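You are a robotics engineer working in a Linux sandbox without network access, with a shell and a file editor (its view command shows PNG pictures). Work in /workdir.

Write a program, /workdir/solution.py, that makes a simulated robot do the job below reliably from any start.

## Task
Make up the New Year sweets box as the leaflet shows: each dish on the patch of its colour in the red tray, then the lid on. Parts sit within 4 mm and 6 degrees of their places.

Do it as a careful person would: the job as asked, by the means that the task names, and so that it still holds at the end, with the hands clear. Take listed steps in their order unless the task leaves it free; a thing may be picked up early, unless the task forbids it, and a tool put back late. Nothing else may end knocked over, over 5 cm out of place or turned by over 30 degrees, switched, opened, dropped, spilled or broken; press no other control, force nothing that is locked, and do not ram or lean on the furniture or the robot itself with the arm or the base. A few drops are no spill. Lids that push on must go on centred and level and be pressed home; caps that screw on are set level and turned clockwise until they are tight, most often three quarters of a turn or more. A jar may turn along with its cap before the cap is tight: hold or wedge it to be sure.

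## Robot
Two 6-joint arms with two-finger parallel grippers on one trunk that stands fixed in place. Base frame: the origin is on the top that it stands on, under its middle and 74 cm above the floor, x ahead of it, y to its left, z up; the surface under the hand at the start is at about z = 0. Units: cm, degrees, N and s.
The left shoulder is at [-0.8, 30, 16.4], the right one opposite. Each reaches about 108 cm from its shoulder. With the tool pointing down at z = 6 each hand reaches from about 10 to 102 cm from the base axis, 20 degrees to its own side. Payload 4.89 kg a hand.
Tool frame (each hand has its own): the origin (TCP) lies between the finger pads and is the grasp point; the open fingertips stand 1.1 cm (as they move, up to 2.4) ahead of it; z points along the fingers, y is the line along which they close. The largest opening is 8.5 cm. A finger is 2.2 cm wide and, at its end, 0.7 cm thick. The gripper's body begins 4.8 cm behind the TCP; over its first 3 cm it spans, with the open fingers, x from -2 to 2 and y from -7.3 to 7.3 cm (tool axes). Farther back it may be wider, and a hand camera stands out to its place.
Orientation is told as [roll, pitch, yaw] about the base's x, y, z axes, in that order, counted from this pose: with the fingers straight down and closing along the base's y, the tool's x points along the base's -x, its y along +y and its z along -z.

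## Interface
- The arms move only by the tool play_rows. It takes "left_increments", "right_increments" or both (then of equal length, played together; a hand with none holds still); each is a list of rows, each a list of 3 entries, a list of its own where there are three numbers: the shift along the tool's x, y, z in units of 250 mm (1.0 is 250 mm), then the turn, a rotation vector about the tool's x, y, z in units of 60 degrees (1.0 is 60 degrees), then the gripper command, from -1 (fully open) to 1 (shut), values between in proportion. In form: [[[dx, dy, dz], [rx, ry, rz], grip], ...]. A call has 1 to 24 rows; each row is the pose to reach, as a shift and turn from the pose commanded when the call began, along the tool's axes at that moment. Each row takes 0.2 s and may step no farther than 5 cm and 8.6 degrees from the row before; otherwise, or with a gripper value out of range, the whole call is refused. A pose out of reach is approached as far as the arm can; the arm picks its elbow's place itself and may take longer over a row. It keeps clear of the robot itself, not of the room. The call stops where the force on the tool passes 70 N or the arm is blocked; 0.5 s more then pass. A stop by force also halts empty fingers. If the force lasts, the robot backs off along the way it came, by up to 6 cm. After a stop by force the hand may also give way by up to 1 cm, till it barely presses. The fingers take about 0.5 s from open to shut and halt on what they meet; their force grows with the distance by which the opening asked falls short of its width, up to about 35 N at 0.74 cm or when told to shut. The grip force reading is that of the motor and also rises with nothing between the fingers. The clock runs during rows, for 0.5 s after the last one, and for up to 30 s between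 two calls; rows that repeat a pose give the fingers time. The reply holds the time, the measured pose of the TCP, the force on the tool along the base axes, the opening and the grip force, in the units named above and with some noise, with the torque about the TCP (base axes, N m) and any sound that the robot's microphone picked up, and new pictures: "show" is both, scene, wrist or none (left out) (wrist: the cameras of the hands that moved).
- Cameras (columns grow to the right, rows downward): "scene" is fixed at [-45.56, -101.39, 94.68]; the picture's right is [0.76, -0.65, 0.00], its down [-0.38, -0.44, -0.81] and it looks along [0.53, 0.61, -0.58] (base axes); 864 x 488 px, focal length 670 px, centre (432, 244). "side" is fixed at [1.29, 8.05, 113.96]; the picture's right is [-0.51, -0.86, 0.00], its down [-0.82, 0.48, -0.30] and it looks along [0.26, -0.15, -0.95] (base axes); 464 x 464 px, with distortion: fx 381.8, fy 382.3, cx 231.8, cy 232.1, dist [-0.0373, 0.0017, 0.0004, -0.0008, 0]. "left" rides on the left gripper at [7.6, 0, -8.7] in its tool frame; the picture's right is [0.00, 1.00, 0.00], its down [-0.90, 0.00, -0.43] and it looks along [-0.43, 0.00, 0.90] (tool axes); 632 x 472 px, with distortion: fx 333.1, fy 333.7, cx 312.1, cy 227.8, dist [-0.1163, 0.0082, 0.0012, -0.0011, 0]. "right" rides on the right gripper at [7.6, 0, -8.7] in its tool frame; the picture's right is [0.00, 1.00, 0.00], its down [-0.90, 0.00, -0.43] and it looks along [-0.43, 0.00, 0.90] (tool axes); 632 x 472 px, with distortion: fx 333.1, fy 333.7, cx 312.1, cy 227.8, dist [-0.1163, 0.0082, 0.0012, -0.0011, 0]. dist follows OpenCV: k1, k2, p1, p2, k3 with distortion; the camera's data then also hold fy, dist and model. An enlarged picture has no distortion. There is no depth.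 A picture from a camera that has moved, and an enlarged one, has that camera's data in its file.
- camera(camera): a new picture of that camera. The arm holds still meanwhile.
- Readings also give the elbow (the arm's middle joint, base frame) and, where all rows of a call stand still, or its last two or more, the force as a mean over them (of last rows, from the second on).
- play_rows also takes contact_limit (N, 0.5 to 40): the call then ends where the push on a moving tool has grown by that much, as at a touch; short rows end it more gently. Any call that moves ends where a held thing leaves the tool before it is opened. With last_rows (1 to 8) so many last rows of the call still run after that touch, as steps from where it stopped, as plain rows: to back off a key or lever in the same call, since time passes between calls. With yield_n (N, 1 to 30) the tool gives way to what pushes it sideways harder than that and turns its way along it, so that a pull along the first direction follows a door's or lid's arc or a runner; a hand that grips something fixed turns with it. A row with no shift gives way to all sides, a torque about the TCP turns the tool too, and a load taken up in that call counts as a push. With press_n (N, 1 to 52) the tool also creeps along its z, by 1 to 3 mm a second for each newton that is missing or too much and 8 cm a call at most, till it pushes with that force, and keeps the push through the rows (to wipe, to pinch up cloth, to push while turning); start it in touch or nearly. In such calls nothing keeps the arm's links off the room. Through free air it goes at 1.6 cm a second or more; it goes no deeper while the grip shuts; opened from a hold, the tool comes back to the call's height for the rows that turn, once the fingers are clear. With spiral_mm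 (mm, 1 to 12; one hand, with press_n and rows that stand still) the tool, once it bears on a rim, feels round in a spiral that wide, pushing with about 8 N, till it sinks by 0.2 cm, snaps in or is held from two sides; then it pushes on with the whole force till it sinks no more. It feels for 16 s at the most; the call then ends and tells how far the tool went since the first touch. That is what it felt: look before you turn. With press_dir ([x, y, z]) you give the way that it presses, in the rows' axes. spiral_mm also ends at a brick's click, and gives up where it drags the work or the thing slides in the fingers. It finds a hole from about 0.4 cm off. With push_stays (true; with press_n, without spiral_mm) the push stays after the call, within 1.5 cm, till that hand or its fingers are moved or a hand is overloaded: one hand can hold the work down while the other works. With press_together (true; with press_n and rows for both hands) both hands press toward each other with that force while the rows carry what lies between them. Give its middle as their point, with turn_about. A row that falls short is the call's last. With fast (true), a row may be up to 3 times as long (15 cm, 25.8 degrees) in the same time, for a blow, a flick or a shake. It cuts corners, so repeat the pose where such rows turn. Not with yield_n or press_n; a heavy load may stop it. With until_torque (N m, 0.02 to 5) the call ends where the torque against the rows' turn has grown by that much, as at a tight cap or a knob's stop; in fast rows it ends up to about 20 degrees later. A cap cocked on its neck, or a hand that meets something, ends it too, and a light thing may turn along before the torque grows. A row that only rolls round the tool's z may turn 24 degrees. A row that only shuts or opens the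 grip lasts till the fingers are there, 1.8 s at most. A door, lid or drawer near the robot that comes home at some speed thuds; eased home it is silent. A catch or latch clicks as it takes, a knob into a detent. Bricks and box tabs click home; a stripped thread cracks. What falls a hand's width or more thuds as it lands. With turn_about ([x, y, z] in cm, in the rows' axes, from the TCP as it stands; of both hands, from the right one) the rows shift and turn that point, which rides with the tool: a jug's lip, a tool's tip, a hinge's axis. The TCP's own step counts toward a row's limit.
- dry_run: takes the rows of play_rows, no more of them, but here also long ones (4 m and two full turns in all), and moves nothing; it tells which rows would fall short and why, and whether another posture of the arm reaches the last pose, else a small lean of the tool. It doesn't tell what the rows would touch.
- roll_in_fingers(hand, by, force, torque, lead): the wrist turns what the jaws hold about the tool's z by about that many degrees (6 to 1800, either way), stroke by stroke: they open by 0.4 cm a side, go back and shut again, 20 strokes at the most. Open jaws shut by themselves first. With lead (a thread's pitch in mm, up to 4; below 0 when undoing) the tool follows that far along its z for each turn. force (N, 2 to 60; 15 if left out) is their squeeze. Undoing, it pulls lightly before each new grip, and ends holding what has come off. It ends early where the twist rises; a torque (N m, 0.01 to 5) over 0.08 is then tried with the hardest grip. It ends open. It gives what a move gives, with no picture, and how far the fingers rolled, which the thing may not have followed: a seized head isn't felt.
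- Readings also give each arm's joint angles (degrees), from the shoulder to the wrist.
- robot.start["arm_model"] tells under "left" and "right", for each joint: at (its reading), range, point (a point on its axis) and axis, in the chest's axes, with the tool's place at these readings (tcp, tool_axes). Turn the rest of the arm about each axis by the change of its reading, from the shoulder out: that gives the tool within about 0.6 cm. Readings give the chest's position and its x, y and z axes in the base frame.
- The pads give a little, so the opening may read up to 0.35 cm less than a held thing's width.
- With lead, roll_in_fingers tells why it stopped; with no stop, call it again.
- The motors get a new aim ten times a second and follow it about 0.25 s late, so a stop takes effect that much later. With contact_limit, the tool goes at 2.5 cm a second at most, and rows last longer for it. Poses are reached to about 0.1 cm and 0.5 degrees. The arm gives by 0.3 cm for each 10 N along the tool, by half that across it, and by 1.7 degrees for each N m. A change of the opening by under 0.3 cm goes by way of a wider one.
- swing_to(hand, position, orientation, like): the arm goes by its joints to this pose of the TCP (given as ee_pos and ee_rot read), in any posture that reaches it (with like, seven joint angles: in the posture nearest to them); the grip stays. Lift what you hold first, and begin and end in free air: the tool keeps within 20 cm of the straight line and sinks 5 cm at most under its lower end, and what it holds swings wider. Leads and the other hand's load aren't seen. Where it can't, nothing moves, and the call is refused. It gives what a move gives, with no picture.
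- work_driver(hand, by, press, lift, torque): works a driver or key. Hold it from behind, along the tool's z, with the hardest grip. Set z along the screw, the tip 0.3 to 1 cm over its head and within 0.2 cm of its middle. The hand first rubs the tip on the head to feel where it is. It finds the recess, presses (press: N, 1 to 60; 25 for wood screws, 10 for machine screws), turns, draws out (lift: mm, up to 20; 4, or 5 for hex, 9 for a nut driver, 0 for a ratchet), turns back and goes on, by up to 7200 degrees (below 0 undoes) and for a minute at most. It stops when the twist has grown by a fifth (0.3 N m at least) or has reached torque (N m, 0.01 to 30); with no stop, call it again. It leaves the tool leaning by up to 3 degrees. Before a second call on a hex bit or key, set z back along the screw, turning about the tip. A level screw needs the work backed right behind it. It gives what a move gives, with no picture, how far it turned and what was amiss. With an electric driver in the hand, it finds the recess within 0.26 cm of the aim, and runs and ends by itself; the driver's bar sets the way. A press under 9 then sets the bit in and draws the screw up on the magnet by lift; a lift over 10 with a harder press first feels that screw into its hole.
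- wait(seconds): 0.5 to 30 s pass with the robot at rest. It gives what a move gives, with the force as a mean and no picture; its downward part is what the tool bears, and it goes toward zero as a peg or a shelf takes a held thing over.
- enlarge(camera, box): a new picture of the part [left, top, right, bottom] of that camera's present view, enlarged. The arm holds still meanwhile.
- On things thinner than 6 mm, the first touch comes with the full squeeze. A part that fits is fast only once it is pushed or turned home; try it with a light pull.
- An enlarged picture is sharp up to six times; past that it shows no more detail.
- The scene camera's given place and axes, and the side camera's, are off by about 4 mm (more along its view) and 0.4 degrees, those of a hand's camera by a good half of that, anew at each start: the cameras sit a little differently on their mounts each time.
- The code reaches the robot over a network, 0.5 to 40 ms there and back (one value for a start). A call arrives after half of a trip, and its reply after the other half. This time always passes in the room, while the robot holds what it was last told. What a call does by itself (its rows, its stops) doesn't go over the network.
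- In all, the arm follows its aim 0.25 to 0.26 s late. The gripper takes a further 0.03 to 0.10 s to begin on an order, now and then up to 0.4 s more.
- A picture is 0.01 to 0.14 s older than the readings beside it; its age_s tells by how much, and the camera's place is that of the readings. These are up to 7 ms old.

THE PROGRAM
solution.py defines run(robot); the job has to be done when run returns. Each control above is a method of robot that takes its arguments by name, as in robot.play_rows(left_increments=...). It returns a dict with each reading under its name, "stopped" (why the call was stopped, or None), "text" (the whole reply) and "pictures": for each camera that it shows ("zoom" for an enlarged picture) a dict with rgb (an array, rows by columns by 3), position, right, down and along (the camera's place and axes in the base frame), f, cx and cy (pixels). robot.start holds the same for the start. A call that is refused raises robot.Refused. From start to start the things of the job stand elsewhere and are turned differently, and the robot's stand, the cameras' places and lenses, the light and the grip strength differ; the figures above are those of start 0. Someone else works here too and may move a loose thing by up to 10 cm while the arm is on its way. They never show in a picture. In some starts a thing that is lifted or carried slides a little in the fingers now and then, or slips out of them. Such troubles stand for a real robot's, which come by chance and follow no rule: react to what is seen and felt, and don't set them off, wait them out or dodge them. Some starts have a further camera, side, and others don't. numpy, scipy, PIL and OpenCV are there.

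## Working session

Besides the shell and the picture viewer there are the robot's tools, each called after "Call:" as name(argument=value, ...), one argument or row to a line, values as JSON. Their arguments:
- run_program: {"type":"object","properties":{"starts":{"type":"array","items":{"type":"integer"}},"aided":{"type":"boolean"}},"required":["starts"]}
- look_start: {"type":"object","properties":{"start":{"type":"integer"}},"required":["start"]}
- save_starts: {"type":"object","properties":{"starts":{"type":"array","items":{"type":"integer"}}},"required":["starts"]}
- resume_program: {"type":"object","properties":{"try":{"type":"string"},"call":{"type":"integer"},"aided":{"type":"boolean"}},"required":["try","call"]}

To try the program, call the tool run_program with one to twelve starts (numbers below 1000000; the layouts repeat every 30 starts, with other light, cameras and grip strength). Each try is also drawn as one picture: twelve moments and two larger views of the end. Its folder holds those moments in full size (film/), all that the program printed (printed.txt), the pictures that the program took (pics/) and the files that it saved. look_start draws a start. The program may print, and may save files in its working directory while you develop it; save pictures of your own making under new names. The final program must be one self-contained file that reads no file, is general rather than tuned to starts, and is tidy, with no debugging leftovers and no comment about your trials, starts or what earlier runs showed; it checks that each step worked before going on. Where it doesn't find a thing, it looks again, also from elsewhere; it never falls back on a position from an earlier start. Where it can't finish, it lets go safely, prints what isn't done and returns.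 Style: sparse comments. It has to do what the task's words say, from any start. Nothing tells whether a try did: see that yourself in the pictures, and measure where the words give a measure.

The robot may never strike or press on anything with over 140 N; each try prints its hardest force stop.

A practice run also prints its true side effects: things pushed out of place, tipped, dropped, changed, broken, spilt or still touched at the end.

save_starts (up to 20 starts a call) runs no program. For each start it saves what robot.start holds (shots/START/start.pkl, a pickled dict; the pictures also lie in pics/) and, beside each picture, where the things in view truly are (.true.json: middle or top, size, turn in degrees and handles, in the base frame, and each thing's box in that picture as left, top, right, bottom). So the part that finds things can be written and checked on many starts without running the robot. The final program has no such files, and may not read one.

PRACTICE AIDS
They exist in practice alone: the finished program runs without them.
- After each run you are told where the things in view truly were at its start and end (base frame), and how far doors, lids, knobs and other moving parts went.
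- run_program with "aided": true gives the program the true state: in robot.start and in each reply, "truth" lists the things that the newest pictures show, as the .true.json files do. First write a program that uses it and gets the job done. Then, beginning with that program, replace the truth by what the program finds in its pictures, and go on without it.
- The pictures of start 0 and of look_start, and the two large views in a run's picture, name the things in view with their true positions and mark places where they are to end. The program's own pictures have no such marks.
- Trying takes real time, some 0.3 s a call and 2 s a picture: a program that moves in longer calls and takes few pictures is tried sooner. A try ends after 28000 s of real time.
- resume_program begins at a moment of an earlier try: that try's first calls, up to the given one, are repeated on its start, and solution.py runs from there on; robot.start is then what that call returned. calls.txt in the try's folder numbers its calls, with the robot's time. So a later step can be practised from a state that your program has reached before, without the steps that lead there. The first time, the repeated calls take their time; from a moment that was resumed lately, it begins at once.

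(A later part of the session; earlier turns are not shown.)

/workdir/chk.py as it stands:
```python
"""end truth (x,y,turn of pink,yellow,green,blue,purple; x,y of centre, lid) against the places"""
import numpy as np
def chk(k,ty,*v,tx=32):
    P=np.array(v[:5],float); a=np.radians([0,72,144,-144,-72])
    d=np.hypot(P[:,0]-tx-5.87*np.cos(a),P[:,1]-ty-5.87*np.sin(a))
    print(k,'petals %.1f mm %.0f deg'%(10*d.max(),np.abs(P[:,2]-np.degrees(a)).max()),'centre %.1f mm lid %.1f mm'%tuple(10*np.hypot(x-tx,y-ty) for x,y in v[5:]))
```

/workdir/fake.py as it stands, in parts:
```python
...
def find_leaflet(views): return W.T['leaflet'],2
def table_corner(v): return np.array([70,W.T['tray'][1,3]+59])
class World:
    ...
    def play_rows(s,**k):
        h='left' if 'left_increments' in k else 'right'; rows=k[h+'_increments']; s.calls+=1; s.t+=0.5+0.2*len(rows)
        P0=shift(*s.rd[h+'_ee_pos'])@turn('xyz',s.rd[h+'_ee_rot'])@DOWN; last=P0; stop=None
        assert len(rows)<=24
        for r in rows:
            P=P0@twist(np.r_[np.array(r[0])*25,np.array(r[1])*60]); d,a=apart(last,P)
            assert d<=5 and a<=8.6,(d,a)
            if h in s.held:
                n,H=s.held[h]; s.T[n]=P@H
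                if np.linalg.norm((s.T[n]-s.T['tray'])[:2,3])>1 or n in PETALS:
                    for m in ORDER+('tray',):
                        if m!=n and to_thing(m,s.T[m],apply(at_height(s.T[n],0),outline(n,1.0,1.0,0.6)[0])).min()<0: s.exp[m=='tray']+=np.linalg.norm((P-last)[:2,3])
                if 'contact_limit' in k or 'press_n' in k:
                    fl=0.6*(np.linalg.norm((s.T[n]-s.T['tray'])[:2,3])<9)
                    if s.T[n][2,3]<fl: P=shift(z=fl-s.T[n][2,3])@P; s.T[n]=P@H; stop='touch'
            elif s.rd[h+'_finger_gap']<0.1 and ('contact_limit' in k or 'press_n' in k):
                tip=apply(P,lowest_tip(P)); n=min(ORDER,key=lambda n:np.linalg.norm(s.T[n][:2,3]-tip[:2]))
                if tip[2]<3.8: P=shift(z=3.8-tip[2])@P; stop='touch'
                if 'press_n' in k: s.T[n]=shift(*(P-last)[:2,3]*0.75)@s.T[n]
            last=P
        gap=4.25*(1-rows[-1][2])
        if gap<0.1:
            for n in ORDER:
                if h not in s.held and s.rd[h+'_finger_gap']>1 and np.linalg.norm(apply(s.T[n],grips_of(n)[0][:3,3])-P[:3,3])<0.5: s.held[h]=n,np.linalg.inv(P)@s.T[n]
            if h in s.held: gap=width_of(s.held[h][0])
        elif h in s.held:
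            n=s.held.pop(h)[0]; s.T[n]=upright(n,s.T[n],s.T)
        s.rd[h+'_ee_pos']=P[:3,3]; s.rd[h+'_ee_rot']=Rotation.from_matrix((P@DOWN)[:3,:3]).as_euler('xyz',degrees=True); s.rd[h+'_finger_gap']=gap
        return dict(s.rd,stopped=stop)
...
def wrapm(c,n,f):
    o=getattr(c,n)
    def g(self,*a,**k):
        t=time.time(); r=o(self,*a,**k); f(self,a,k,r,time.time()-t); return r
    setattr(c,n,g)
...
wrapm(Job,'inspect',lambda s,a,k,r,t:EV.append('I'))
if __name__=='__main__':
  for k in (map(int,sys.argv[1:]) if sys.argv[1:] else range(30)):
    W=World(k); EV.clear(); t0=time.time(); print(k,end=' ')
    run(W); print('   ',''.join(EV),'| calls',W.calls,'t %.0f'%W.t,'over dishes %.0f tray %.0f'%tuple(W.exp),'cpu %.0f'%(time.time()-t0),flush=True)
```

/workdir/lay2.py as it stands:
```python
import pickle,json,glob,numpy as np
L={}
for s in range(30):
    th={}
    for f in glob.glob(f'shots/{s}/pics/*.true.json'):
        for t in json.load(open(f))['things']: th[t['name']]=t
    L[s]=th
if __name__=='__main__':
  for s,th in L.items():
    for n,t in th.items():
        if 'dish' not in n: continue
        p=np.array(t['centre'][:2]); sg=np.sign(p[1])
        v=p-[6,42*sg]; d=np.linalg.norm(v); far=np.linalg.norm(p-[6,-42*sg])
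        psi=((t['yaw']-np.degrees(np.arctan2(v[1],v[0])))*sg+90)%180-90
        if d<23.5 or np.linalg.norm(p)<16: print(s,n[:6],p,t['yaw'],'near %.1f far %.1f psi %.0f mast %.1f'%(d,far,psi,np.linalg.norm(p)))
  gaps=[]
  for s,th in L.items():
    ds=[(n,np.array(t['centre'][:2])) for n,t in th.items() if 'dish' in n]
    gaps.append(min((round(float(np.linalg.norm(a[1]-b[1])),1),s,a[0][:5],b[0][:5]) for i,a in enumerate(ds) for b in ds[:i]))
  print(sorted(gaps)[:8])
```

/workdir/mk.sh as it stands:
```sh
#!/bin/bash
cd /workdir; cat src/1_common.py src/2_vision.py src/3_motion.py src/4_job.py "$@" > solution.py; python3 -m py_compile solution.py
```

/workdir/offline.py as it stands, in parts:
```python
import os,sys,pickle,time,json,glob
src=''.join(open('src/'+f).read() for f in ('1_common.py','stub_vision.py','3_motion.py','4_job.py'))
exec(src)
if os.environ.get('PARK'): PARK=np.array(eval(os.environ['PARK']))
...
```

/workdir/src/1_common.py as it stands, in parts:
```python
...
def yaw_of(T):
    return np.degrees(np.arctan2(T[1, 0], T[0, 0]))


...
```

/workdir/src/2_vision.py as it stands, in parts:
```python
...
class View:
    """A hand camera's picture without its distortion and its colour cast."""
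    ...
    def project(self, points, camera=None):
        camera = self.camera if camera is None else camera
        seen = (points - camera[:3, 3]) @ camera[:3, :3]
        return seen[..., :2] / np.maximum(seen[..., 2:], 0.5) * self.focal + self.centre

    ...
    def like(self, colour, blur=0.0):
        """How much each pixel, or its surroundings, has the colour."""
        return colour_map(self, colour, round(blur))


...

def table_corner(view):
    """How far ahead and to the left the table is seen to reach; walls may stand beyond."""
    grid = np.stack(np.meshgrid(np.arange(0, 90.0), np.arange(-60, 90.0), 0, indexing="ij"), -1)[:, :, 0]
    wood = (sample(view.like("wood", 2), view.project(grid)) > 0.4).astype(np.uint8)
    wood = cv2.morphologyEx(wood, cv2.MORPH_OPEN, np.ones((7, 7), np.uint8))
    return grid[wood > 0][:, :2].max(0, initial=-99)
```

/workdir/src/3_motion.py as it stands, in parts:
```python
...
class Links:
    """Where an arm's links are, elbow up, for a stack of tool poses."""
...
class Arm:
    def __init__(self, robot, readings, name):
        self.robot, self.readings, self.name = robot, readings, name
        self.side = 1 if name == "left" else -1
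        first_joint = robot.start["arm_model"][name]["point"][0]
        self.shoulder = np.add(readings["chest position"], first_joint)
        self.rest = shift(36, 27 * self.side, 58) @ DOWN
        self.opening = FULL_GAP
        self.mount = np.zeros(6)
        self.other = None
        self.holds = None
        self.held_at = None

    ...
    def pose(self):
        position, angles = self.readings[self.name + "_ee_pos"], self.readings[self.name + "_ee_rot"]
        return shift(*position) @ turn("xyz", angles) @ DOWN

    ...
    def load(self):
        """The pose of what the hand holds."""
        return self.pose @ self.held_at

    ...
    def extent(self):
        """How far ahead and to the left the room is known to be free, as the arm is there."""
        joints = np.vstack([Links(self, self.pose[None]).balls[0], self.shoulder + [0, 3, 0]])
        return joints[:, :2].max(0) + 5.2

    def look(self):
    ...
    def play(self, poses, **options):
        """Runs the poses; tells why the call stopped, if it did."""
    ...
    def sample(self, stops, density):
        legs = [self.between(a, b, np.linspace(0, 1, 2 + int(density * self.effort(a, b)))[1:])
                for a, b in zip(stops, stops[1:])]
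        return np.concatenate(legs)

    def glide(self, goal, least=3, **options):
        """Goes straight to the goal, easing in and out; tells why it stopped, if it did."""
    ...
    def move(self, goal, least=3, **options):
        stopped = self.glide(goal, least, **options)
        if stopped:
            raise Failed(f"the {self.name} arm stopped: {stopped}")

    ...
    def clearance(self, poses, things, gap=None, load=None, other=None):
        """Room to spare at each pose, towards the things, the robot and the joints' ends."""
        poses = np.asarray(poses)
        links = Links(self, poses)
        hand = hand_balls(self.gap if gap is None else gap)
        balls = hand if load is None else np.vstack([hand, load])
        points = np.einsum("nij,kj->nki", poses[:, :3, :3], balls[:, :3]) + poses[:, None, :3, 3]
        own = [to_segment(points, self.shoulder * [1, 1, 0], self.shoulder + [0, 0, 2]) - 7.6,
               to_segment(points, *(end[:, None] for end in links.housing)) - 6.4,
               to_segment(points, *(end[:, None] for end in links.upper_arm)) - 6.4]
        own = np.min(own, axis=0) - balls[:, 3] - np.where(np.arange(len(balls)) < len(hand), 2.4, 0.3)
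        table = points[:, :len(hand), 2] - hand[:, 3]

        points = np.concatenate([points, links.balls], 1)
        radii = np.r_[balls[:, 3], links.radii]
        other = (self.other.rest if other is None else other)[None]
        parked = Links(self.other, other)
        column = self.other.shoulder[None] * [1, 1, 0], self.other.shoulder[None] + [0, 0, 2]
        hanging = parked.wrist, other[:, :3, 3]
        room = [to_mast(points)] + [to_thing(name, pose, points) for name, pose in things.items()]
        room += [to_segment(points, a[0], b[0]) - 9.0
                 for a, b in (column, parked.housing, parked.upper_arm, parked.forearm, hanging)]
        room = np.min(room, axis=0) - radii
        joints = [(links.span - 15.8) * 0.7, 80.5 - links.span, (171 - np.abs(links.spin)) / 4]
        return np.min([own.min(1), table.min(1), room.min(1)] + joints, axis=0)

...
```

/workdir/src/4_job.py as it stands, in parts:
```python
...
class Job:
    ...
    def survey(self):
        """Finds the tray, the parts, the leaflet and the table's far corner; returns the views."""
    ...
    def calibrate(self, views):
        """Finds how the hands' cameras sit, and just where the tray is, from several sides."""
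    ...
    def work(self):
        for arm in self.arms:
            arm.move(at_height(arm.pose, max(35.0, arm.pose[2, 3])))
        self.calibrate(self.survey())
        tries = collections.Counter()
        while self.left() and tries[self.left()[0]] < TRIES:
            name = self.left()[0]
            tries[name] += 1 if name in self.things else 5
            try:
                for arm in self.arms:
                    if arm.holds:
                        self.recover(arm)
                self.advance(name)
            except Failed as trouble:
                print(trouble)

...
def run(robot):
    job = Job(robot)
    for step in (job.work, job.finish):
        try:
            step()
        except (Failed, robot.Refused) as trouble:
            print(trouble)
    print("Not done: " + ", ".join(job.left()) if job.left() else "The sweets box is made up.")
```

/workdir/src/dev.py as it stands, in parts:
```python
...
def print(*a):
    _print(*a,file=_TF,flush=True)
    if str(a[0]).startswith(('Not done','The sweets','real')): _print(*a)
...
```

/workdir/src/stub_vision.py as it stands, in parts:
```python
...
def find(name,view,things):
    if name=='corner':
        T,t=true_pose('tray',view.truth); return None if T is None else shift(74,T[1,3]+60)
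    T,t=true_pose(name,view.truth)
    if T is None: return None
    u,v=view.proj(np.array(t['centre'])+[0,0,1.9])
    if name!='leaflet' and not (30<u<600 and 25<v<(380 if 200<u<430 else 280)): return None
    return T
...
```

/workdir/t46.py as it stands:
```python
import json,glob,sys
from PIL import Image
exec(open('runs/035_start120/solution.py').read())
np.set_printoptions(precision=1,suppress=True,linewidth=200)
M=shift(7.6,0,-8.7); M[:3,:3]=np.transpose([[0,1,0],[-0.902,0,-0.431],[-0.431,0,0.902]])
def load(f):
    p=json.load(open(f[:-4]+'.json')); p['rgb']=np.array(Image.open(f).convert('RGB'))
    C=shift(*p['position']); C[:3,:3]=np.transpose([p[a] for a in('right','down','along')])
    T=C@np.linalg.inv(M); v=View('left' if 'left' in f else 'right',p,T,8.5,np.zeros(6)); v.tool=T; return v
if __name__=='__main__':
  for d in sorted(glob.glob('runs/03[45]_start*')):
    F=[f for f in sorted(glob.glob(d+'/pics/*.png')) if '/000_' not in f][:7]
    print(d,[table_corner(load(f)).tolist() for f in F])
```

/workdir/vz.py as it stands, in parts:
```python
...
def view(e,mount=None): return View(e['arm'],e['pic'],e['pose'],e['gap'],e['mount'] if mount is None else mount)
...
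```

```bash
cd /workdir && export OMP_NUM_THREADS=1 OPENBLAS_NUM_THREADS=1 && python3 - <<'E'
p='src/2_vision.py'; s=open(p).read()
a=s.index("def table_corner(view):")
s=s[:a]+'''def table_corner(view):
    """How far ahead and to the left a long, straight strip of the table is seen; walls may stand beyond."""
    grid = np.stack(np.meshgrid(np.arange(0, 90, 0.5), np.arange(-60, 90, 0.5), 0, indexing="ij"), -1)[:, :, 0]
    wood = (sample(view.like("wood", 2), view.project(grid)) > 0.4).astype(np.uint8)
    strips = [cv2.erode(wood, np.ones(shape, np.uint8), borderValue=0) for shape in ((3, 41), (41, 3))]
    return np.array([grid[strip > 0][:, axis].max(initial=-99) for axis, strip in enumerate(strips)])
'''
open(p,'w').write(s)

p='src/3_motion.py'; s=open(p).read()
def rep(old,new):
    global s
    assert s.count(old)==1,old; s=s.replace(old,new)
rep('''        """How far ahead and to the left the room is known to be free, as the arm is there."""
        joints = np.vstack([Links(self, self.pose[None]).balls[0], self.shoulder + [0, 3, 0]])
        return joints[:, :2].max(0) + 5.2
''','''        """How far ahead and to the left the room is known to be free, as the arm is there."""
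        joints = np.vstack([Links(self, self.pose[None]).balls[0], self.shoulder + [0, 5.2, 0]])
        return joints[:, :2].max(0) + 3.0
''')
rep('''        self.mount = np.zeros(6)
''','''        self.mount = np.zeros(6)
        self.berth = 0.0
''')
rep('''        stopped = self.glide(goal, least, **options)
        if stopped:
            raise''','''        """Goes to the goal; if a link meets something, backs off and gives things a wider berth from then on."""
        start = self.pose
        stopped = self.glide(goal, least, **options)
        if stopped:
            if "blocked" in stopped:
                self.berth += 2.0
                self.glide(start)
            raise''')
rep("np.r_[balls[:, 3], links.radii]","np.r_[balls[:, 3], links.radii + self.berth]")
open(p,'w').write(s)

p='src/4_job.py'; s=open(p).read()
rep('''        self.calibrate(self.survey())
''','''        try:
            self.calibrate(self.survey())
        except Failed as trouble:
            print(trouble)
            self.calibrate(self.survey())
''')
open(p,'w').write(s)
E
grep -n "least\|options" src/3_motion.py src/4_job.py | cut -c1-140; ./mk.sh
cat > t49.py <<'E'
import pickle,collections,glob
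exec(open('solution.py').read())
from lay2 import L
def tray(k):
    t=[t for t in L[k].values() if t['name']=='round gift tray']
    return np.array(t[0]['centre'][:2]) if t else np.array([32,{20:-3,17:12,4:7,11:12,14:7}.get(k,2)])
C=collections.defaultdict(collections.Counter)
for f in sorted(glob.glob('surv*.pkl')):
    for name,E in pickle.load(open(f,'rb')).items():
        k=int(name.split('start')[1])%30; true=tray(k)+[42,60]
        V=[View(e['arm'],dict(e['pic'],rgb=cv2.imdecode(e['png'],1)[:,:,::-1]),e['pose'],e['gap'],np.zeros(6)) for e in E]
        r=np.array([table_corner(v) for v in V]); e=r.max(0)-true
        C['x'][float(e[0])]+=1; C['y'][float(e[1])]+=1
        if e[1]>0: print(name,r.tolist())
for k,c in C.items(): print(k,sorted(c.items()))
class R: pass
for k in range(30):
    R.start=pickle.load(open(f'shots/{k}/start.pkl','rb')); print(k,Job(R).things['corner'][:2,3].round(1),tray(k)+[42,60],end=' | ')
E
python3 t49.py
```

```text
src/3_motion.py:140:    def play(self, poses, **options):
src/3_motion.py:143:            reply = self.robot.play_rows(**self.rows(poses), **options)
src/3_motion.py:189:    def glide(self, goal, least=3, **options):
src/3_motion.py:194:        t = np.linspace(0, 1, max(least, int(effort / calls) + 1) + 1)[1:]
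src/3_motion.py:197:            stopped = self.play(poses, **options)
src/3_motion.py:204:    def move(self, goal, least=3, **options):
src/3_motion.py:207:        stopped = self.glide(goal, least, **options)
022_start9 [[73.5, 62.0], [61.0, 62.5], [49.0, 58.5], [52.0, 62.0], [73.5, -8.5], [56.0, 33.5], [49.0, 35.5]]
x [(-1.5, 12), (-1.0, 34), (-0.5, 10)]
y [(-1.5, 1), (-1.0, 15), (-0.5, 34), (0.0, 5), (0.5, 1)]
0 [57.3 50.2] [74. 52.] | 1 [64.5 50.2] [74 62] | 2 [58.5 50.2] [74. 57.] | 3 [61.4 50.2] [74. 62.] | 4 [66.3 50.2] [74. 67.] | 5 [62.5 50.2] [74. 62.] | 6 [58.8 68.9] [74. 72.] | 7 [59.6 54.3] [74. 62.] | 8 [57.6 50.2] [74. 52.] | 9 [68.  50.2] [74 62] | 10 [67.4 50.2] [74. 52.] | 11 [50.4 66.5] [74. 72.] | 12 [66.6 56.5] [74. 72.] | 13 [65.6 53.3] [74. 62.] | 14 [56.9 50.2] [74. 67.] | 15 [53.4 50.4] [74. 72.] | 16 [56.8 50.2] [69. 62.] | 17 [65.  55.8] [74 72] | 18 [68.3 53.3] [74. 62.] | 19 [58.3 50.6] [69. 67.] | 20 [71.8 53.4] [74 57] | 21 [71.3 51. ] [74. 62.] | 22 [63.2 50.2] [74. 62.] | 23 [55.7 50.2] [74. 62.] | 24 [59.3 50.2] [74. 62.] | 25 [58.  59.5] [74. 62.] | 26 [57.7 50.2] [69. 57.] | 27 [57.7 57.6] [74. 62.] | 28 [57.2 50.2] [74. 62.] | 29 [56.2 50.2] [74. 62.] | 
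```

```bash
cd /workdir && export OMP_NUM_THREADS=1 OPENBLAS_NUM_THREADS=1 && cat > t50.py <<'E'
from t46 import *
for d,n in (('035_start133','yellow'),('034_start143','blue')):
    print(d,n); last=None
    for f in [f for f in sorted(glob.glob(f'runs/{d}/pics/*.png')) if '/000_' not in f][14:48]:
        v0=load(f); p=json.load(open(f[:-4]+'.json')); p['rgb']=np.array(Image.open(f).convert('RGB'))
        v=View(v0.hand,p,v0.tool,0.0,np.zeros(6)); P=find(n,v,{})
        if P is not None:
            print('  ',f[-14:],'tool',v0.tool[:3,3],'part',P[:2,3],'%.0f'%yaw_of(P))
            if np.hypot(*(P[:2,3]-[32,2]))<9: break
E
python3 t50.py
```

```text
035_start133 yellow
   s/072_left.png tool [10.9 14.  13.6] part [20.3 35.9] 3
   s/080_left.png tool [ 9.7  9.9 14.5] part [20.3 35.9] 3
   s/121_left.png tool [24.5 33.5 12.4] part [20.2 35.8] 3
   s/129_left.png tool [24.4 33.3 12.4] part [14.5 28.7] 3
   s/132_left.png tool [16.5 25.5 12.9] part [14.5 28.8] 3
   s/139_left.png tool [22.6 15.  13.9] part [20.5 18.4] 3
   s/149_left.png tool [20.5 18.   5.9] part [20.7 18. ] 3
   s/173_left.png tool [33.8  7.6 11.8] part [34.2  7.9] 71
034_start143 blue
   /142_right.png tool [ 13.8 -13.1  11.3] part [ 13.9 -27.6] -121
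   /176_right.png tool [ 13.9 -24.2  12.8] part [ 13.8 -27.4] -121
   /183_right.png tool [ 14.  -24.1  12.9] part [ 18.2 -33. ] -141
   /187_right.png tool [ 21.4 -31.5  13. ] part [ 18.4 -32.7] -141
   /194_right.png tool [ 28.3 -19.2  13.8] part [ 25.4 -20.7] -141
   /199_right.png tool [ 25.4 -21.1  11.5] part [ 25.3 -20.7] -141
   /201_right.png tool [ 25.5 -21.    6. ] part [ 25.3 -20.7] -141
   /222_right.png tool [27.1 -1.7 11.8] part [27.1 -1.3] -145
```

```bash
cd /workdir && export OMP_NUM_THREADS=1 OPENBLAS_NUM_THREADS=1 && python3 - <<'E'
p='src/3_motion.py'; s=open(p).read()
def rep(old,new):
    global s
    assert s.count(old)==1,old; s=s.replace(old,new)
rep("def glide(self, goal, least=3, **options):","def glide(self, goal):")
rep("max(least, int(effort","max(3, int(effort")
rep("stopped = self.play(poses, **options)","stopped = self.play(poses)")
rep("def move(self, goal, least=3, **options):","def move(self, goal):")
rep("self.glide(goal, least, **options)","self.glide(goal)")
open(p,'w').write(s)
s=open('fake.py').read()
s=s.replace("def table_corner(v): return np.array([70,W.T['tray'][1,3]+59])","import os\nDY=float(os.environ.get('DY',-1.5)); BERTH=float(os.environ.get('BERTH',0))\ndef table_corner(v): return W.T['tray'][:2,3]+[40.5,60+DY]")
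s=s.replace("            last=P\n","            last=P\n            if h=='left': s.minroom=min(s.minroom,s.T['tray'][1,3]+57-Links(_J[0].arms[0],P[None]).balls[0,:,1].max())\n")
s=s.replace("EV=[]\n","_J=[None]; _ji=Job.__init__\ndef ji(s,r): _ji(s,r); _J[0]=s\nJob.__init__=ji\nEV=[]\n",1)
s=s.replace("if __name__=='__main__':","wrapm(Job,'calibrate',lambda s,a,k,r,t:setattr(s.arms[0],'berth',BERTH))\nif __name__=='__main__':")
s=s.replace("'cpu %.0f'%(time.time()-t0)","'wall %.1f'%W.minroom")
open('fake.py','w').write(s)
E
./mk.sh; (DY=-1.5 python3 fake.py > f1.txt 2>&1 & DY=2 BERTH=2 python3 fake.py > f2.txt 2>&1; wait) ; for f in f1.txt f2.txt; do paste - - < $f | sed 's/The sweets box is made up./OK/' | cut -c1-170; echo; done
```

```text
0 OK	    ! pu:rg ye:r pi:rg -S -S bl:rg gr:lg ce:lvrvr li:r | calls 168 t 317 over dishes 62 tray 88 wall 3.4
1 OK	     pu:lg -S -S ye:l pi:rg bl:lg gr:lg ce:lvrvrvr li:r | calls 166 t 326 over dishes 57 tray 72 wall 4.0
2 OK	     pu:lg -S ye:rg pi:rg -S bl:rg gr:lg -S ce:rvrvrvr li:r | calls 175 t 353 over dishes 67 tray 62 wall 5.7
3 OK	     pu:lg ye:rg pi:rg -S bl:rg gr:lg ce:lvrvrvr li:r | calls 161 t 316 over dishes 60 tray 78 wall 9.0
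4 OK	     -S pu:rg ye:lg -S pi:rg bl:rg gr:lg ce:lvrvlvl li:r | calls 174 t 350 over dishes 61 tray 61 wall 9.0
5 OK	     pu:lg -S ye:rg pi:rg -S bl:lg gr:lg ce:lvrvrvr li:r | calls 170 t 343 over dishes 62 tray 87 wall 5.8
6 OK	     -S pu:lg -S ye:l -S pi:l bl:lg gr:lg ce:lvlvl li:r | calls 175 t 332 over dishes 68 tray 74 wall 3.1
7 OK	     -S -S pu:lg ye:rg pi:rg bl:lg gr:lg ce:lvrvrvr li:r | calls 168 t 337 over dishes 58 tray 95 wall 3.6
8 OK	    ! pu:l ye:rg -S pi:rg -S bl:lg gr:lg ce:rvrvr li:r | calls 170 t 320 over dishes 76 tray 71 wall 3.4
9 OK	     pu:lg -S -S ye:lg pi:rg bl:lg gr:lg ce:lvrvrvr li:r | calls 168 t 333 over dishes 67 tray 70 wall 5.0
10 OK	    ! -S pu:rg ye:lg pi:r -S bl:rg gr:rg ce:lvrvr li:r | calls 175 t 344 over dishes 58 tray 66 wall 3.5
11 OK	     -S pu:lg ye:lg pi:rg -S bl:l gr:lg ce:lvlvl li:r | calls 171 t 342 over dishes 64 tray 85 wall 5.5
12 OK	     pu:lg ye:lg pi:rg -S bl:rg gr:lg ce:rvlvl li:r | calls 162 t 330 over dishes 87 tray 73 wall 9.0
13 OK	     -S pu:l -S ye:rg pi:rg -S bl:lg gr:lg ce:lvrvrvr li:r | calls 174 t 337 over dishes 60 tray 81 wall 3.4
14 OK	     -S pu:lg ye:r pi:rg bl:lg gr:lg ce:lvrvlvl li:r | calls 169 t 339 over dishes 71 tray 62 wall 3.6
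15 OK	     -S pu:lg -S ye:l -S pi:rg -S bl:rg gr:lg ce:lvlvl li:r | calls 183 t 362 over dishes 67 tray 69 wall 8.2
16 OK	     pu:rg -S!! -S ye:lg pi:rg bl:lg gr:lg ce:lvrvrvr li:r | calls 169 t 328 over dishes 70 tray 88 wall 4.0
17 OK	     pu:lg -S ye:lg pi:rg -S bl:rg gr:lg ce:rvlvl li:r | calls 169 t 335 over dishes 93 tray 60 wall 9.0
18 OK	     -S pu:lg ye:rg pi:rg -S bl:rg gr:lg ce:lvrvrvr li:r | calls 170 t 331 over dishes 55 tray 65 wall 4.7
19 OK	     -S pu:lg ye:rg pi:rg -S bl:rg gr:lg ce:rvl li:r | calls 172 t 345 over dishes 66 tray 82 wall 3.3
20 OK	     pu:rg ye:lg pi:rg -S bl:rg gr:lg ce:lvrvrvr li:r | calls 164 t 326 over dishes 69 tray 78 wall 3.6
21 OK	     pu:l ye:rg pi:rg -S bl:lg gr:lg ce:lvrvrvr li:r | calls 162 t 307 over dishes 60 tray 78 wall 9.0
22 OK	     pu:lg ye:r pi:lg bl:lg gr:lg ce:lvrvrvr li:r | calls 157 t 313 over dishes 59 tray 75 wall 6.2
23 OK	     pu:lg ye:lg pi:rg -S bl:rg gr:lg ce:lvrvrvr li:r | calls 161 t 310 over dishes 64 tray 63 wall 3.6
24 OK	     pu:lg ye:r pi:rg -S -S bl:rg gr:lg ce:lvrvrvr li:r | calls 168 t 314 over dishes 66 tray 71 wall 6.8
25 OK	     pu:r -S ye:l pi:rg -S -S bl:rg gr:lg ce:lvrvrvr li:r | calls 175 t 343 over dishes 69 tray 84 wall 2.5
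26 OK	     pu:rg -S -S ye:l pi:rg -S bl:rg gr:lg ce:lvrvrvr li:r | calls 175 t 349 over dishes 69 tray 96 wall 3.7
27 OK	     -S pu:lg -S ye:lg pi:rg -S bl:lg gr:lg -S ce:lvrvrvr li:r | calls 184 t 368 over dishes 63 tray 64 wall 3.3
28 OK	     pu:rg -S ye:l pi:r -S bl:lg gr:lg ce:lvrvrvr li:r | calls 171 t 336 over dishes 63 tray 92 wall 3.2
29 OK	     -S pu:lg ye:rg pi:r -S bl:lg gr:lg ce:lvrvr li:r | calls 167 t 323 over dishes 64 tray 65 wall 3.7

0 OK	     pu:rg ye:r pi:rg -S -S bl:rg gr:lg ce:lvrvr li:r | calls 164 t 313 over dishes 62 tray 88 wall 2.1
1 OK	     pu:lg -S -S ye:lg pi:rg bl:lg gr:lg ce:lvrvrvr li:r | calls 166 t 335 over dishes 57 tray 68 wall 2.6
2 OK	     pu:lg -S ye:rg pi:rg -S bl:rg gr:lg -S ce:lvrvrvr li:r | calls 175 t 349 over dishes 67 tray 62 wall 2.6
3 OK	     pu:lg ye:rg pi:rg -S bl:rg gr:lg ce:lvrvrvr li:r | calls 161 t 316 over dishes 60 tray 78 wall 9.0
4 OK	     -S pu:rg ye:lg -S pi:rg bl:rg gr:lg ce:lvrvrvl li:r | calls 174 t 349 over dishes 61 tray 61 wall 9.0
5 OK	     pu:lg -S ye:rg pi:rg -S bl:lg gr:lg ce:lvrvrvr li:r | calls 170 t 343 over dishes 62 tray 87 wall 5.8
6 OK	     -S pu:lg -S ye:l -S pi:l bl:lg gr:lg ce:lvrvl li:r | calls 179 t 341 over dishes 68 tray 74 wall 3.1
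7 OK	     -S -S pu:lg ye:rg pi:rg bl:lg gr:lg ce:lvrvrvr li:r | calls 168 t 337 over dishes 58 tray 95 wall 3.6
8 OK	     pu:l ye:rg -S pi:rg -S bl:lg gr:lg ce:lvrvr li:r | calls 167 t 317 over dishes 76 tray 71 wall 2.1
9 OK	     pu:lg -S -S ye:lg pi:rg -S bl:lg gr:lg ce:lvrvrvr li:r | calls 176 t 349 over dishes 67 tray 70 wall 3.0
10 OK	     -S pu:rg ye:lg pi:r -S bl:rg gr:lg ce:lvrvr li:r | calls 174 t 342 over dishes 58 tray 66 wall 2.1
11 OK	     -S pu:lg ye:lg pi:rg -S bl:l gr:lg ce:lvrvl li:r | calls 173 t 351 over dishes 64 tray 85 wall 5.5
12 OK	     pu:lg ye:lg pi:rg -S bl:rg gr:lg ce:rvrvl li:r | calls 164 t 339 over dishes 87 tray 73 wall 9.0
13 OK	     -S pu:l -S ye:rg pi:rg -S bl:lg gr:lg ce:lvrvrvr li:r | calls 175 t 340 over dishes 60 tray 82 wall 2.8
14 OK	     -S pu:lg ye:r pi:rg -S bl:rg gr:lg ce:lvrvrvl li:r | calls 177 t 351 over dishes 71 tray 62 wall 3.0
15 OK	     -S pu:lg -S ye:l -S pi:rg -S bl:rg gr:lg ce:lvrvl li:r | calls 185 t 371 over dishes 67 tray 69 wall 9.0
16 OK	     pu:rg -S -S ye:lg pi:rg bl:lg gr:lg ce:lvrvrvr li:r | calls 168 t 328 over dishes 70 tray 90 wall 2.9
17 OK	     pu:lg -S ye:lg pi:rg -S bl:rg gr:lg ce:rvlvl li:r | calls 169 t 335 over dishes 93 tray 60 wall 9.0
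18 OK	     -S pu:lg ye:rg pi:rg -S bl:rg gr:lg ce:lvrvrvr li:r | calls 170 t 331 over dishes 55 tray 65 wall 3.8
19 OK	     -S! -S pu:lg ye:rg pi:rg -S bl:rg gr:lg ce:rvr li:r | calls 180 t 355 over dishes 66 tray 81 wall 2.4
20 OK	     pu:rg ye:lg pi:rg -S bl:rg gr:lg ce:lvrvrvr li:r | calls 164 t 326 over dishes 69 tray 78 wall 3.6
21 OK	     pu:l ye:rg pi:rg -S bl:lg gr:lg ce:lvrvrvr li:r | calls 162 t 307 over dishes 60 tray 78 wall 9.0
22 OK	     pu:lg ye:r pi:lg -S -S bl:rg gr:lg ce:lvrvrvr li:r | calls 171 t 341 over dishes 59 tray 75 wall 6.2
23 OK	     pu:lg ye:lg pi:rg -S bl:rg gr:lg ce:lvrvrvr li:r | calls 161 t 310 over dishes 64 tray 63 wall 3.6
24 OK	     pu:lg ye:r pi:rg -S -S bl:rg gr:lg ce:lvrvrvr li:r | calls 168 t 314 over dishes 66 tray 71 wall 6.8
25 OK	     pu:r -S ye:l pi:rg -S -S bl:rg gr:lg ce:lvrvrvr li:r | calls 175 t 344 over dishes 69 tray 86 wall 2.4
26 OK	     pu:rg -S -S ye:l pi:rg -S bl:rg gr:lg ce:lvrvrvr li:r | calls 175 t 349 over dishes 69 tray 96 wall 1.9
27 OK	     -S pu:lg -S ye:lg pi:rg -S bl:lg gr:lg -S ce:lvrvrvr li:r | calls 184 t 368 over dishes 63 tray 64 wall 4.5
28 OK	     pu:rg -S ye:l pi:r -S bl:lg gr:lg ce:lvrvrvr li:r | calls 171 t 335 over dishes 63 tray 92 wall 2.3
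29 OK	     -S pu:lg ye:rg pi:r -S bl:lg gr:lg ce:lvrvr li:r | calls 167 t 322 over dishes 64 tray 65 wall 2.4
```

```bash
cd /workdir && export OMP_NUM_THREADS=1 OPENBLAS_NUM_THREADS=1 && python3 - <<'E'
s=open('fake.py').read()
s=s.replace("            assert d<=5 and a<=8.6,(d,a)\n","            assert d<=5 and a<=8.6,(d,a)\n            if h=='left' and Links(_J[0].arms[0],P[None]).balls[0,:,1].max()>s.T['tray'][1,3]+57: P=last; stop='the arm was blocked'; break\n")
open('fake.py','w').write(s)
E
DY=2 python3 fake.py 0 8 10 26 | cut -c1-150; echo; DY=4 python3 fake.py 0 8 10 2 | cut -c1-150
./mk.sh && python3 -c "import solution" && awk 'length>120' solution.py; grep -n "open(\|truth\|pickle" solution.py; rm -rf src_old8; cp -r src src_old8; md5sum solution.py; diff runs/035_start120/solution.py solution.py
```

```text
0 the left arm stopped: the arm was blocked
The sweets box is made up.
     pu:rg ye:r pi:rg -S -S bl:rg gr:lg ce:lvrvr li:r | calls 166 t 321 over dishes 62 tray 88 wall 0.2
8 The sweets box is made up.
     pu:l ye:rg -S pi:rg -S bl:lg gr:lg ce:lvrvr li:r | calls 167 t 317 over dishes 76 tray 71 wall 2.1
10 the left arm stopped: the arm was blocked
The sweets box is made up.
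     -S pu:rg ye:lg pi:r -S bl:rg gr:lg ce:lvrvr li:r | calls 174 t 345 over dishes 58 tray 87 wall 0.2
26 the left arm stopped: the arm was blocked
The sweets box is made up.
     pu:lg -S -S ye:l pi:rg -S bl:rg gr:lg ce:lvrvrvr li:r | calls 176 t 348 over dishes 69 tray 96 wall 0.2

0 the left arm stopped: the arm was blocked
the left arm stopped: the arm was blocked
The sweets box is made up.
     pu:rg ye:r pi:rg -S -S bl:rg gr:lg ce:lvrvr li:r | calls 168 t 328 over dishes 62 tray 88 wall 0.2
8 the left arm stopped: the arm was blocked
The sweets box is made up.
     pu:l ye:rg -S pi:rg -S bl:lg gr:lg ce:lvrvr li:r | calls 169 t 323 over dishes 76 tray 71 wall 0.5
10 the left arm stopped: the arm was blocked
the left arm stopped: the arm was blocked
The sweets box is made up.
     - -S pu:rg ye:lg pi:r -S bl:rg gr:lg ce:lvrvr li:r | calls 176 t 353 over dishes 58 tray 87 wall 0.1
2 the left arm stopped: the arm was blocked
The sweets box is made up.
     pu:lg -S ye:rg pi:rg -S bl:rg gr:lg - -S ce:lvrvrvr li:r | calls 177 t 354 over dishes 65 tray 61 wall 0.1
7c4d2218256c8d432ba503e40e9f3cce  solution.py
708,709c708,709
<     """How far ahead and to the left the table is seen to reach; walls may stand beyond."""
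<     grid = np.stack(np.meshgrid(np.arange(0, 90.0), np.arange(-60, 90.0), 0, indexing="ij"), -1)[:, :, 0]
---
>     """How far ahead and to the left a long, straight strip of the table is seen; walls may stand beyond."""
>     grid = np.stack(np.meshgrid(np.arange(0, 90, 0.5), np.arange(-60, 90, 0.5), 0, indexing="ij"), -1)[:, :, 0]
711,712c711,712
<     wood = cv2.morphologyEx(wood, cv2.MORPH_OPEN, np.ones((7, 7), np.uint8))
<     return grid[wood > 0][:, :2].max(0, initial=-99)
---
>     strips = [cv2.erode(wood, np.ones(shape, np.uint8), borderValue=0) for shape in ((3, 41), (41, 3))]
>     return np.array([grid[strip > 0][:, axis].max(initial=-99) for axis, strip in enumerate(strips)])
810a811
>         self.berth = 0.0
834,835c835,836
<         joints = np.vstack([Links(self, self.pose[None]).balls[0], self.shoulder + [0, 3, 0]])
<         return joints[:, :2].max(0) + 5.2
---
>         joints = np.vstack([Links(self, self.pose[None]).balls[0], self.shoulder + [0, 5.2, 0]])
>         return joints[:, :2].max(0) + 3.0
900c901
<     def glide(self, goal, least=3, **options):
---
>     def glide(self, goal):
905c906
<         t = np.linspace(0, 1, max(least, int(effort / calls) + 1) + 1)[1:]
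---
>         t = np.linspace(0, 1, max(3, int(effort / calls) + 1) + 1)[1:]
908c909
<             stopped = self.play(poses, **options)
---
>             stopped = self.play(poses)
915,916c916,919
<     def move(self, goal, least=3, **options):
<         stopped = self.glide(goal, least, **options)
---
>     def move(self, goal):
>         """Goes to the goal; if a link meets something, backs off and gives things a wider berth from then on."""
>         start = self.pose
>         stopped = self.glide(goal)
917a921,923
>             if "blocked" in stopped:
>                 self.berth += 2.0
>                 self.glide(start)
975c981
<         radii = np.r_[balls[:, 3], links.radii]
---
>         radii = np.r_[balls[:, 3], links.radii + self.berth]
1608c1614,1618
<         self.calibrate(self.survey())
---
>         try:
>             self.calibrate(self.survey())
>         except Failed as trouble:
>             print(trouble)
>             self.calibrate(self.survey())
```

Call:
run_program(
  starts=[150,160,146,135,137,139,147,148],
)

```text
start 150: the program ran to its end; ended at 373 s after 274 calls; force stops 0; side effects: none; picture: runs/037_start150/film.png
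truly, at the start (base frame, cm): pink petal dish middle [13.9, -16.7, 1.9], turned -17.0 degrees; yellow petal dish middle [22.3, 25.6, 1.9], turned -102.0 degrees; green petal dish middle [36.3, 9.9, 1.9], turned 163.0 degrees; blue petal dish middle [20.6, -30.6, 1.9], turned -98.0 degrees; purple petal dish middle [11.8, 6.2, 1.9], turned -99.0 degrees; round centre dish middle [43.2, 25.6, 1.9], turned 164.0 degrees; gift tray lid middle [37.4, -35.1, 3.6], turned 0.0 degrees; leaflet middle [62.4, -8.0, 13.3], turned -90.0 degrees; round gift tray middle [32.0, -8.0, 1.1], turned -90.0 degrees
truly, at the end (base frame, cm): pink petal dish middle [37.9, -7.9, 2.5], turned 0.0 degrees; yellow petal dish middle [33.8, -2.4, 2.5], turned 72.0 degrees; green petal dish middle [27.2, -4.6, 2.5], turned 145.0 degrees; blue petal dish middle [27.3, -11.5, 2.5], turned -144.0 degrees; purple petal dish middle [33.8, -13.5, 2.5], turned -72.0 degrees; round centre dish middle [32.0, -8.0, 2.5], turned 164.0 degrees; gift tray lid middle [32.2, -8.0, 4.2], turned 0.0 degrees
The sweets box is made up.

start 160: the program ran to its end; ended at 418 s after 293 calls; force stops 0; side effects: none; picture: runs/037_start160/film.png
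truly, at the start (base frame, cm): pink petal dish middle [10.3, -13.1, 1.9], turned -80.0 degrees; yellow petal dish middle [36.3, 27.3, 1.9], turned -140.0 degrees; green petal dish middle [26.8, 12.0, 1.9], turned 115.0 degrees; blue petal dish middle [29.6, -47.8, 1.9], turned 34.0 degrees; purple petal dish middle [13.6, 29.1, 1.9], turned -150.0 degrees; round centre dish middle [49.5, 23.2, 1.9], turned -8.0 degrees; gift tray lid middle [56.2, -40.3, 3.6], turned 12.0 degrees; leaflet middle [57.6, -5.4, 13.3], turned -85.0 degrees
truly, at the end (base frame, cm): pink petal dish middle [37.9, -8.0, 2.5], turned 0.0 degrees; yellow petal dish middle [33.9, -2.5, 2.5], turned 72.0 degrees; green petal dish middle [27.3, -4.5, 2.5], turned 144.0 degrees; blue petal dish middle [27.2, -11.5, 2.5], turned -144.0 degrees; purple petal dish middle [33.8, -13.6, 2.5], turned -72.0 degrees; round centre dish middle [32.0, -7.9, 2.5], turned -7.0 degrees; gift tray lid middle [32.1, -8.1, 4.2], turned 12.0 degrees
The sweets box is made up.

start 146: the program ran to its end; ended at 417 s after 289 calls; force stops 0; side effects: none; picture: runs/037_start146/film.png
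truly, at the start (base frame, cm): pink petal dish middle [31.7, -23.3, 1.9], turned 133.0 degrees; yellow petal dish middle [9.0, 25.0, 1.9], turned -24.0 degrees; green petal dish middle [34.2, 26.5, 1.9], turned 76.0 degrees; blue petal dish middle [22.1, -37.1, 1.9], turned 22.0 degrees; purple petal dish middle [20.0, 19.6, 1.9], turned 19.0 degrees; round centre dish middle [34.0, 15.3, 1.9], turned 172.0 degrees; gift tray lid middle [40.7, -43.0, 3.6], turned 167.0 degrees; leaflet middle [56.6, -4.3, 13.3], turned -88.0 degrees; round gift tray middle [27.0, -3.0, 1.1], turned -90.0 degrees
truly, at the end (base frame, cm): pink petal dish middle [32.9, -3.0, 2.5], turned 0.0 degrees; yellow petal dish middle [28.8, 2.6, 2.5], turned 72.0 degrees; green petal dish middle [22.2, 0.4, 2.5], turned 144.0 degrees; blue petal dish middle [22.4, -6.5, 2.5], turned -144.0 degrees; purple petal dish middle [28.8, -8.6, 2.5], turned -72.0 degrees; round centre dish middle [27.0, -2.9, 2.5], turned 171.0 degrees; gift tray lid middle [27.1, -3.0, 4.2], turned 167.0 degrees
The sweets box is made up.

start 135: the program ran to its end; ended at 437 s after 314 calls; force stops 0; side effects: none; picture: runs/037_start135/film.png
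truly, at the start (base frame, cm): pink petal dish middle [12.6, -3.8, 1.9], turned -163.0 degrees; yellow petal dish middle [28.5, 45.5, 1.9], turned -124.0 degrees; green petal dish middle [35.7, 30.9, 1.9], turned -166.0 degrees; blue petal dish middle [20.3, -27.0, 1.9], turned 43.0 degrees; purple petal dish middle [8.5, 17.6, 1.9], turned 105.0 degrees; round centre dish middle [39.8, 46.6, 1.9], turned -86.0 degrees; gift tray lid middle [39.8, -17.7, 3.6], turned -78.0 degrees; leaflet middle [62.4, 12.0, 13.3], turned -90.0 degrees; round gift tray middle [32.0, 12.0, 1.1], turned -90.0 degrees
truly, at the end (base frame, cm): pink petal dish middle [37.8, 12.1, 2.5], turned 0.0 degrees; yellow petal dish middle [33.8, 17.6, 2.5], turned 72.0 degrees; green petal dish middle [27.3, 15.6, 2.5], turned 144.0 degrees; blue petal dish middle [27.3, 8.6, 2.5], turned -144.0 degrees; purple petal dish middle [33.7, 6.5, 2.5], turned -73.0 degrees; round centre dish middle [32.0, 12.1, 2.5], turned -85.0 degrees; gift tray lid middle [32.1, 12.0, 4.2], turned -78.0 degrees
The sweets box is made up.

start 137: the program ran to its end; ended at 406 s after 295 calls; force stops 0; side effects: none; picture: runs/037_start137/film.png
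truly, at the start (base frame, cm): pink petal dish middle [16.9, -8.0, 1.9], turned -93.0 degrees; yellow petal dish middle [24.6, 51.4, 1.9], turned 65.0 degrees; green petal dish middle [39.3, 31.0, 1.9], turned -142.0 degrees; blue petal dish middle [16.9, -21.9, 1.9], turned 144.0 degrees; purple petal dish middle [13.2, 9.3, 1.9], turned -9.0 degrees; round centre dish middle [26.5, 29.0, 1.9], turned 153.0 degrees; gift tray lid middle [47.3, -23.3, 3.6], turned 15.0 degrees; leaflet middle [58.5, 22.7, 13.3], turned -84.0 degrees; round gift tray middle [32.0, 12.0, 1.1], turned -90.0 degrees
truly, at the end (base frame, cm): pink petal dish middle [37.9, 12.1, 2.5], turned 0.0 degrees; yellow petal dish middle [33.8, 17.6, 2.5], turned 72.0 degrees; green petal dish middle [27.2, 15.4, 2.5], turned 144.0 degrees; blue petal dish middle [27.2, 8.6, 2.5], turned -144.0 degrees; purple petal dish middle [33.8, 6.5, 2.5], turned -72.0 degrees; round centre dish middle [31.9, 12.0, 2.5], turned 153.0 degrees; gift tray lid middle [32.1, 11.9, 4.2], turned 15.0 degrees
The sweets box is made up.

start 139: the program ran to its end; ended at 508 s after 377 calls; force stops 0; side effects: none; picture: runs/037_start139/film.png
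truly, at the start (base frame, cm): pink petal dish middle [-0.4, -13.4, 1.9], turned 86.0 degrees; yellow petal dish middle [22.6, 45.3, 1.9], turned -139.0 degrees; green petal dish middle [40.2, 26.7, 1.9], turned -118.0 degrees; blue petal dish middle [15.1, -21.0, 1.9], turned 94.0 degrees; purple petal dish middle [2.4, 19.9, 1.9], turned -157.0 degrees; round centre dish middle [18.7, 27.6, 1.9], turned 132.0 degrees; gift tray lid middle [35.3, -23.6, 3.6], turned -88.0 degrees; leaflet middle [57.4, 7.0, 13.3], turned -90.0 degrees; round gift tray middle [27.0, 7.0, 1.1], turned -90.0 degrees
truly, at the end (base frame, cm): pink petal dish middle [32.8, 6.9, 2.5], turned 0.0 degrees; yellow petal dish middle [28.9, 12.5, 2.5], turned 72.0 degrees; green petal dish middle [22.3, 10.5, 2.5], turned 143.0 degrees; blue petal dish middle [22.2, 3.7, 2.5], turned -144.0 degrees; purple petal dish middle [28.8, 1.5, 2.5], turned -72.0 degrees; round centre dish middle [26.9, 7.1, 2.5], turned 132.0 degrees; gift tray lid middle [27.1, 6.9, 4.2], turned -88.0 degrees
the lid part lies otherwise than it had been seen
the lid part has slipped from the fingers
The sweets box is made up.

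start 147: the program ran to its end; ended at 443 s after 311 calls; force stops 0; side effects: none; picture: runs/037_start147/film.png
truly, at the start (base frame, cm): pink petal dish middle [13.6, -10.5, 1.9], turned -139.0 degrees; yellow petal dish middle [29.3, 45.4, 1.9], turned -10.0 degrees; green petal dish middle [40.2, 29.1, 1.9], turned -36.0 degrees; blue petal dish middle [20.4, -36.3, 1.9], turned -12.0 degrees; purple petal dish middle [20.4, 23.3, 1.9], turned 6.0 degrees; round centre dish middle [20.9, 34.0, 1.9], turned -114.0 degrees; gift tray lid middle [38.9, -31.6, 3.6], turned -72.0 degrees; leaflet middle [62.4, 2.0, 13.3], turned -90.0 degrees; round gift tray middle [32.0, 2.0, 1.1], turned -90.0 degrees
truly, at the end (base frame, cm): pink petal dish middle [37.9, 2.1, 2.5], turned 0.0 degrees; yellow petal dish middle [33.8, 7.6, 2.5], turned 72.0 degrees; green petal dish middle [27.2, 5.4, 2.5], turned 144.0 degrees; blue petal dish middle [27.2, -1.4, 2.5], turned -143.0 degrees; purple petal dish middle [33.9, -3.6, 2.5], turned -72.0 degrees; round centre dish middle [32.0, 2.0, 2.5], turned -116.0 degrees; gift tray lid middle [32.2, 2.0, 4.2], turned -72.0 degrees
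The sweets box is made up.

start 148: the program ran to its end; ended at 426 s after 313 calls; force stops 0; side effects: none; picture: runs/037_start148/film.png
truly, at the start (base frame, cm): pink petal dish middle [21.8, -15.2, 1.9], turned -90.0 degrees; yellow petal dish middle [9.8, 15.5, 1.9], turned -10.0 degrees; green petal dish middle [31.8, 20.7, 1.9], turned 42.0 degrees; blue petal dish middle [18.2, -27.4, 1.9], turned 147.0 degrees; purple petal dish middle [27.3, 37.1, 1.9], turned 53.0 degrees; round centre dish middle [49.0, 36.1, 1.9], turned -145.0 degrees; gift tray lid middle [40.5, -36.8, 3.6], turned 94.0 degrees; leaflet middle [56.8, 7.4, 13.3], turned -86.0 degrees
truly, at the end (base frame, cm): pink petal dish middle [37.8, 2.2, 2.5], turned 0.0 degrees; yellow petal dish middle [33.8, 7.6, 2.5], turned 72.0 degrees; green petal dish middle [27.2, 5.4, 2.5], turned 144.0 degrees; blue petal dish middle [27.3, -1.5, 2.5], turned -143.0 degrees; purple petal dish middle [33.8, -3.5, 2.5], turned -72.0 degrees; round centre dish middle [32.0, 2.0, 2.5], turned -149.0 degrees; gift tray lid middle [31.9, 2.0, 4.2], turned 94.0 degrees
the centre part lies otherwise than it had been seen
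The sweets box is made up.
```

```bash
cd /workdir && python3 - <<'E'
from chk import chk
chk(150,-8,(37.9,-7.9,0),(33.8,-2.4,72),(27.2,-4.6,145),(27.3,-11.5,-144),(33.8,-13.5,-72),(32,-8),(32.2,-8))
chk(160,-8,(37.9,-8,0),(33.9,-2.5,72),(27.3,-4.5,144),(27.2,-11.5,-144),(33.8,-13.6,-72),(32,-7.9),(32.1,-8.1))
chk(146,-3,(32.9,-3,0),(28.8,2.6,72),(22.2,.4,144),(22.4,-6.5,-144),(28.8,-8.6,-72),(27,-2.9),(27.1,-3),tx=27)
chk(135,12,(37.8,12.1,0),(33.8,17.6,72),(27.3,15.6,144),(27.3,8.6,-144),(33.7,6.5,-73),(32,12.1),(32.1,12))
chk(137,12,(37.9,12.1,0),(33.8,17.6,72),(27.2,15.4,144),(27.2,8.6,-144),(33.8,6.5,-72),(31.9,12),(32.1,11.9))
chk(139,7,(32.8,6.9,0),(28.9,12.5,72),(22.3,10.5,143),(22.2,3.7,-144),(28.8,1.5,-72),(26.9,7.1),(27.1,6.9),tx=27)
chk(147,2,(37.9,2.1,0),(33.8,7.6,72),(27.2,5.4,144),(27.2,-1.4,-143),(33.9,-3.6,-72),(32,2),(32.2,2))
chk(148,2,(37.8,2.2,0),(33.8,7.6,72),(27.2,5.4,144),(27.3,-1.5,-143),(33.8,-3.5,-72),(32,2),(31.9,2))
E
```

```text
150 petals 1.0 mm 1 deg centre 0.0 mm lid 2.0 mm
160 petals 1.2 mm 0 deg centre 1.0 mm lid 1.4 mm
146 petals 1.6 mm 0 deg centre 1.0 mm lid 1.0 mm
135 petals 1.6 mm 1 deg centre 1.0 mm lid 1.0 mm
137 petals 1.0 mm 0 deg centre 1.0 mm lid 1.4 mm
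139 petals 1.6 mm 1 deg centre 1.4 mm lid 1.4 mm
147 petals 1.0 mm 1 deg centre 0.0 mm lid 2.0 mm
148 petals 2.1 mm 1 deg centre 0.0 mm lid 1.0 mm
```

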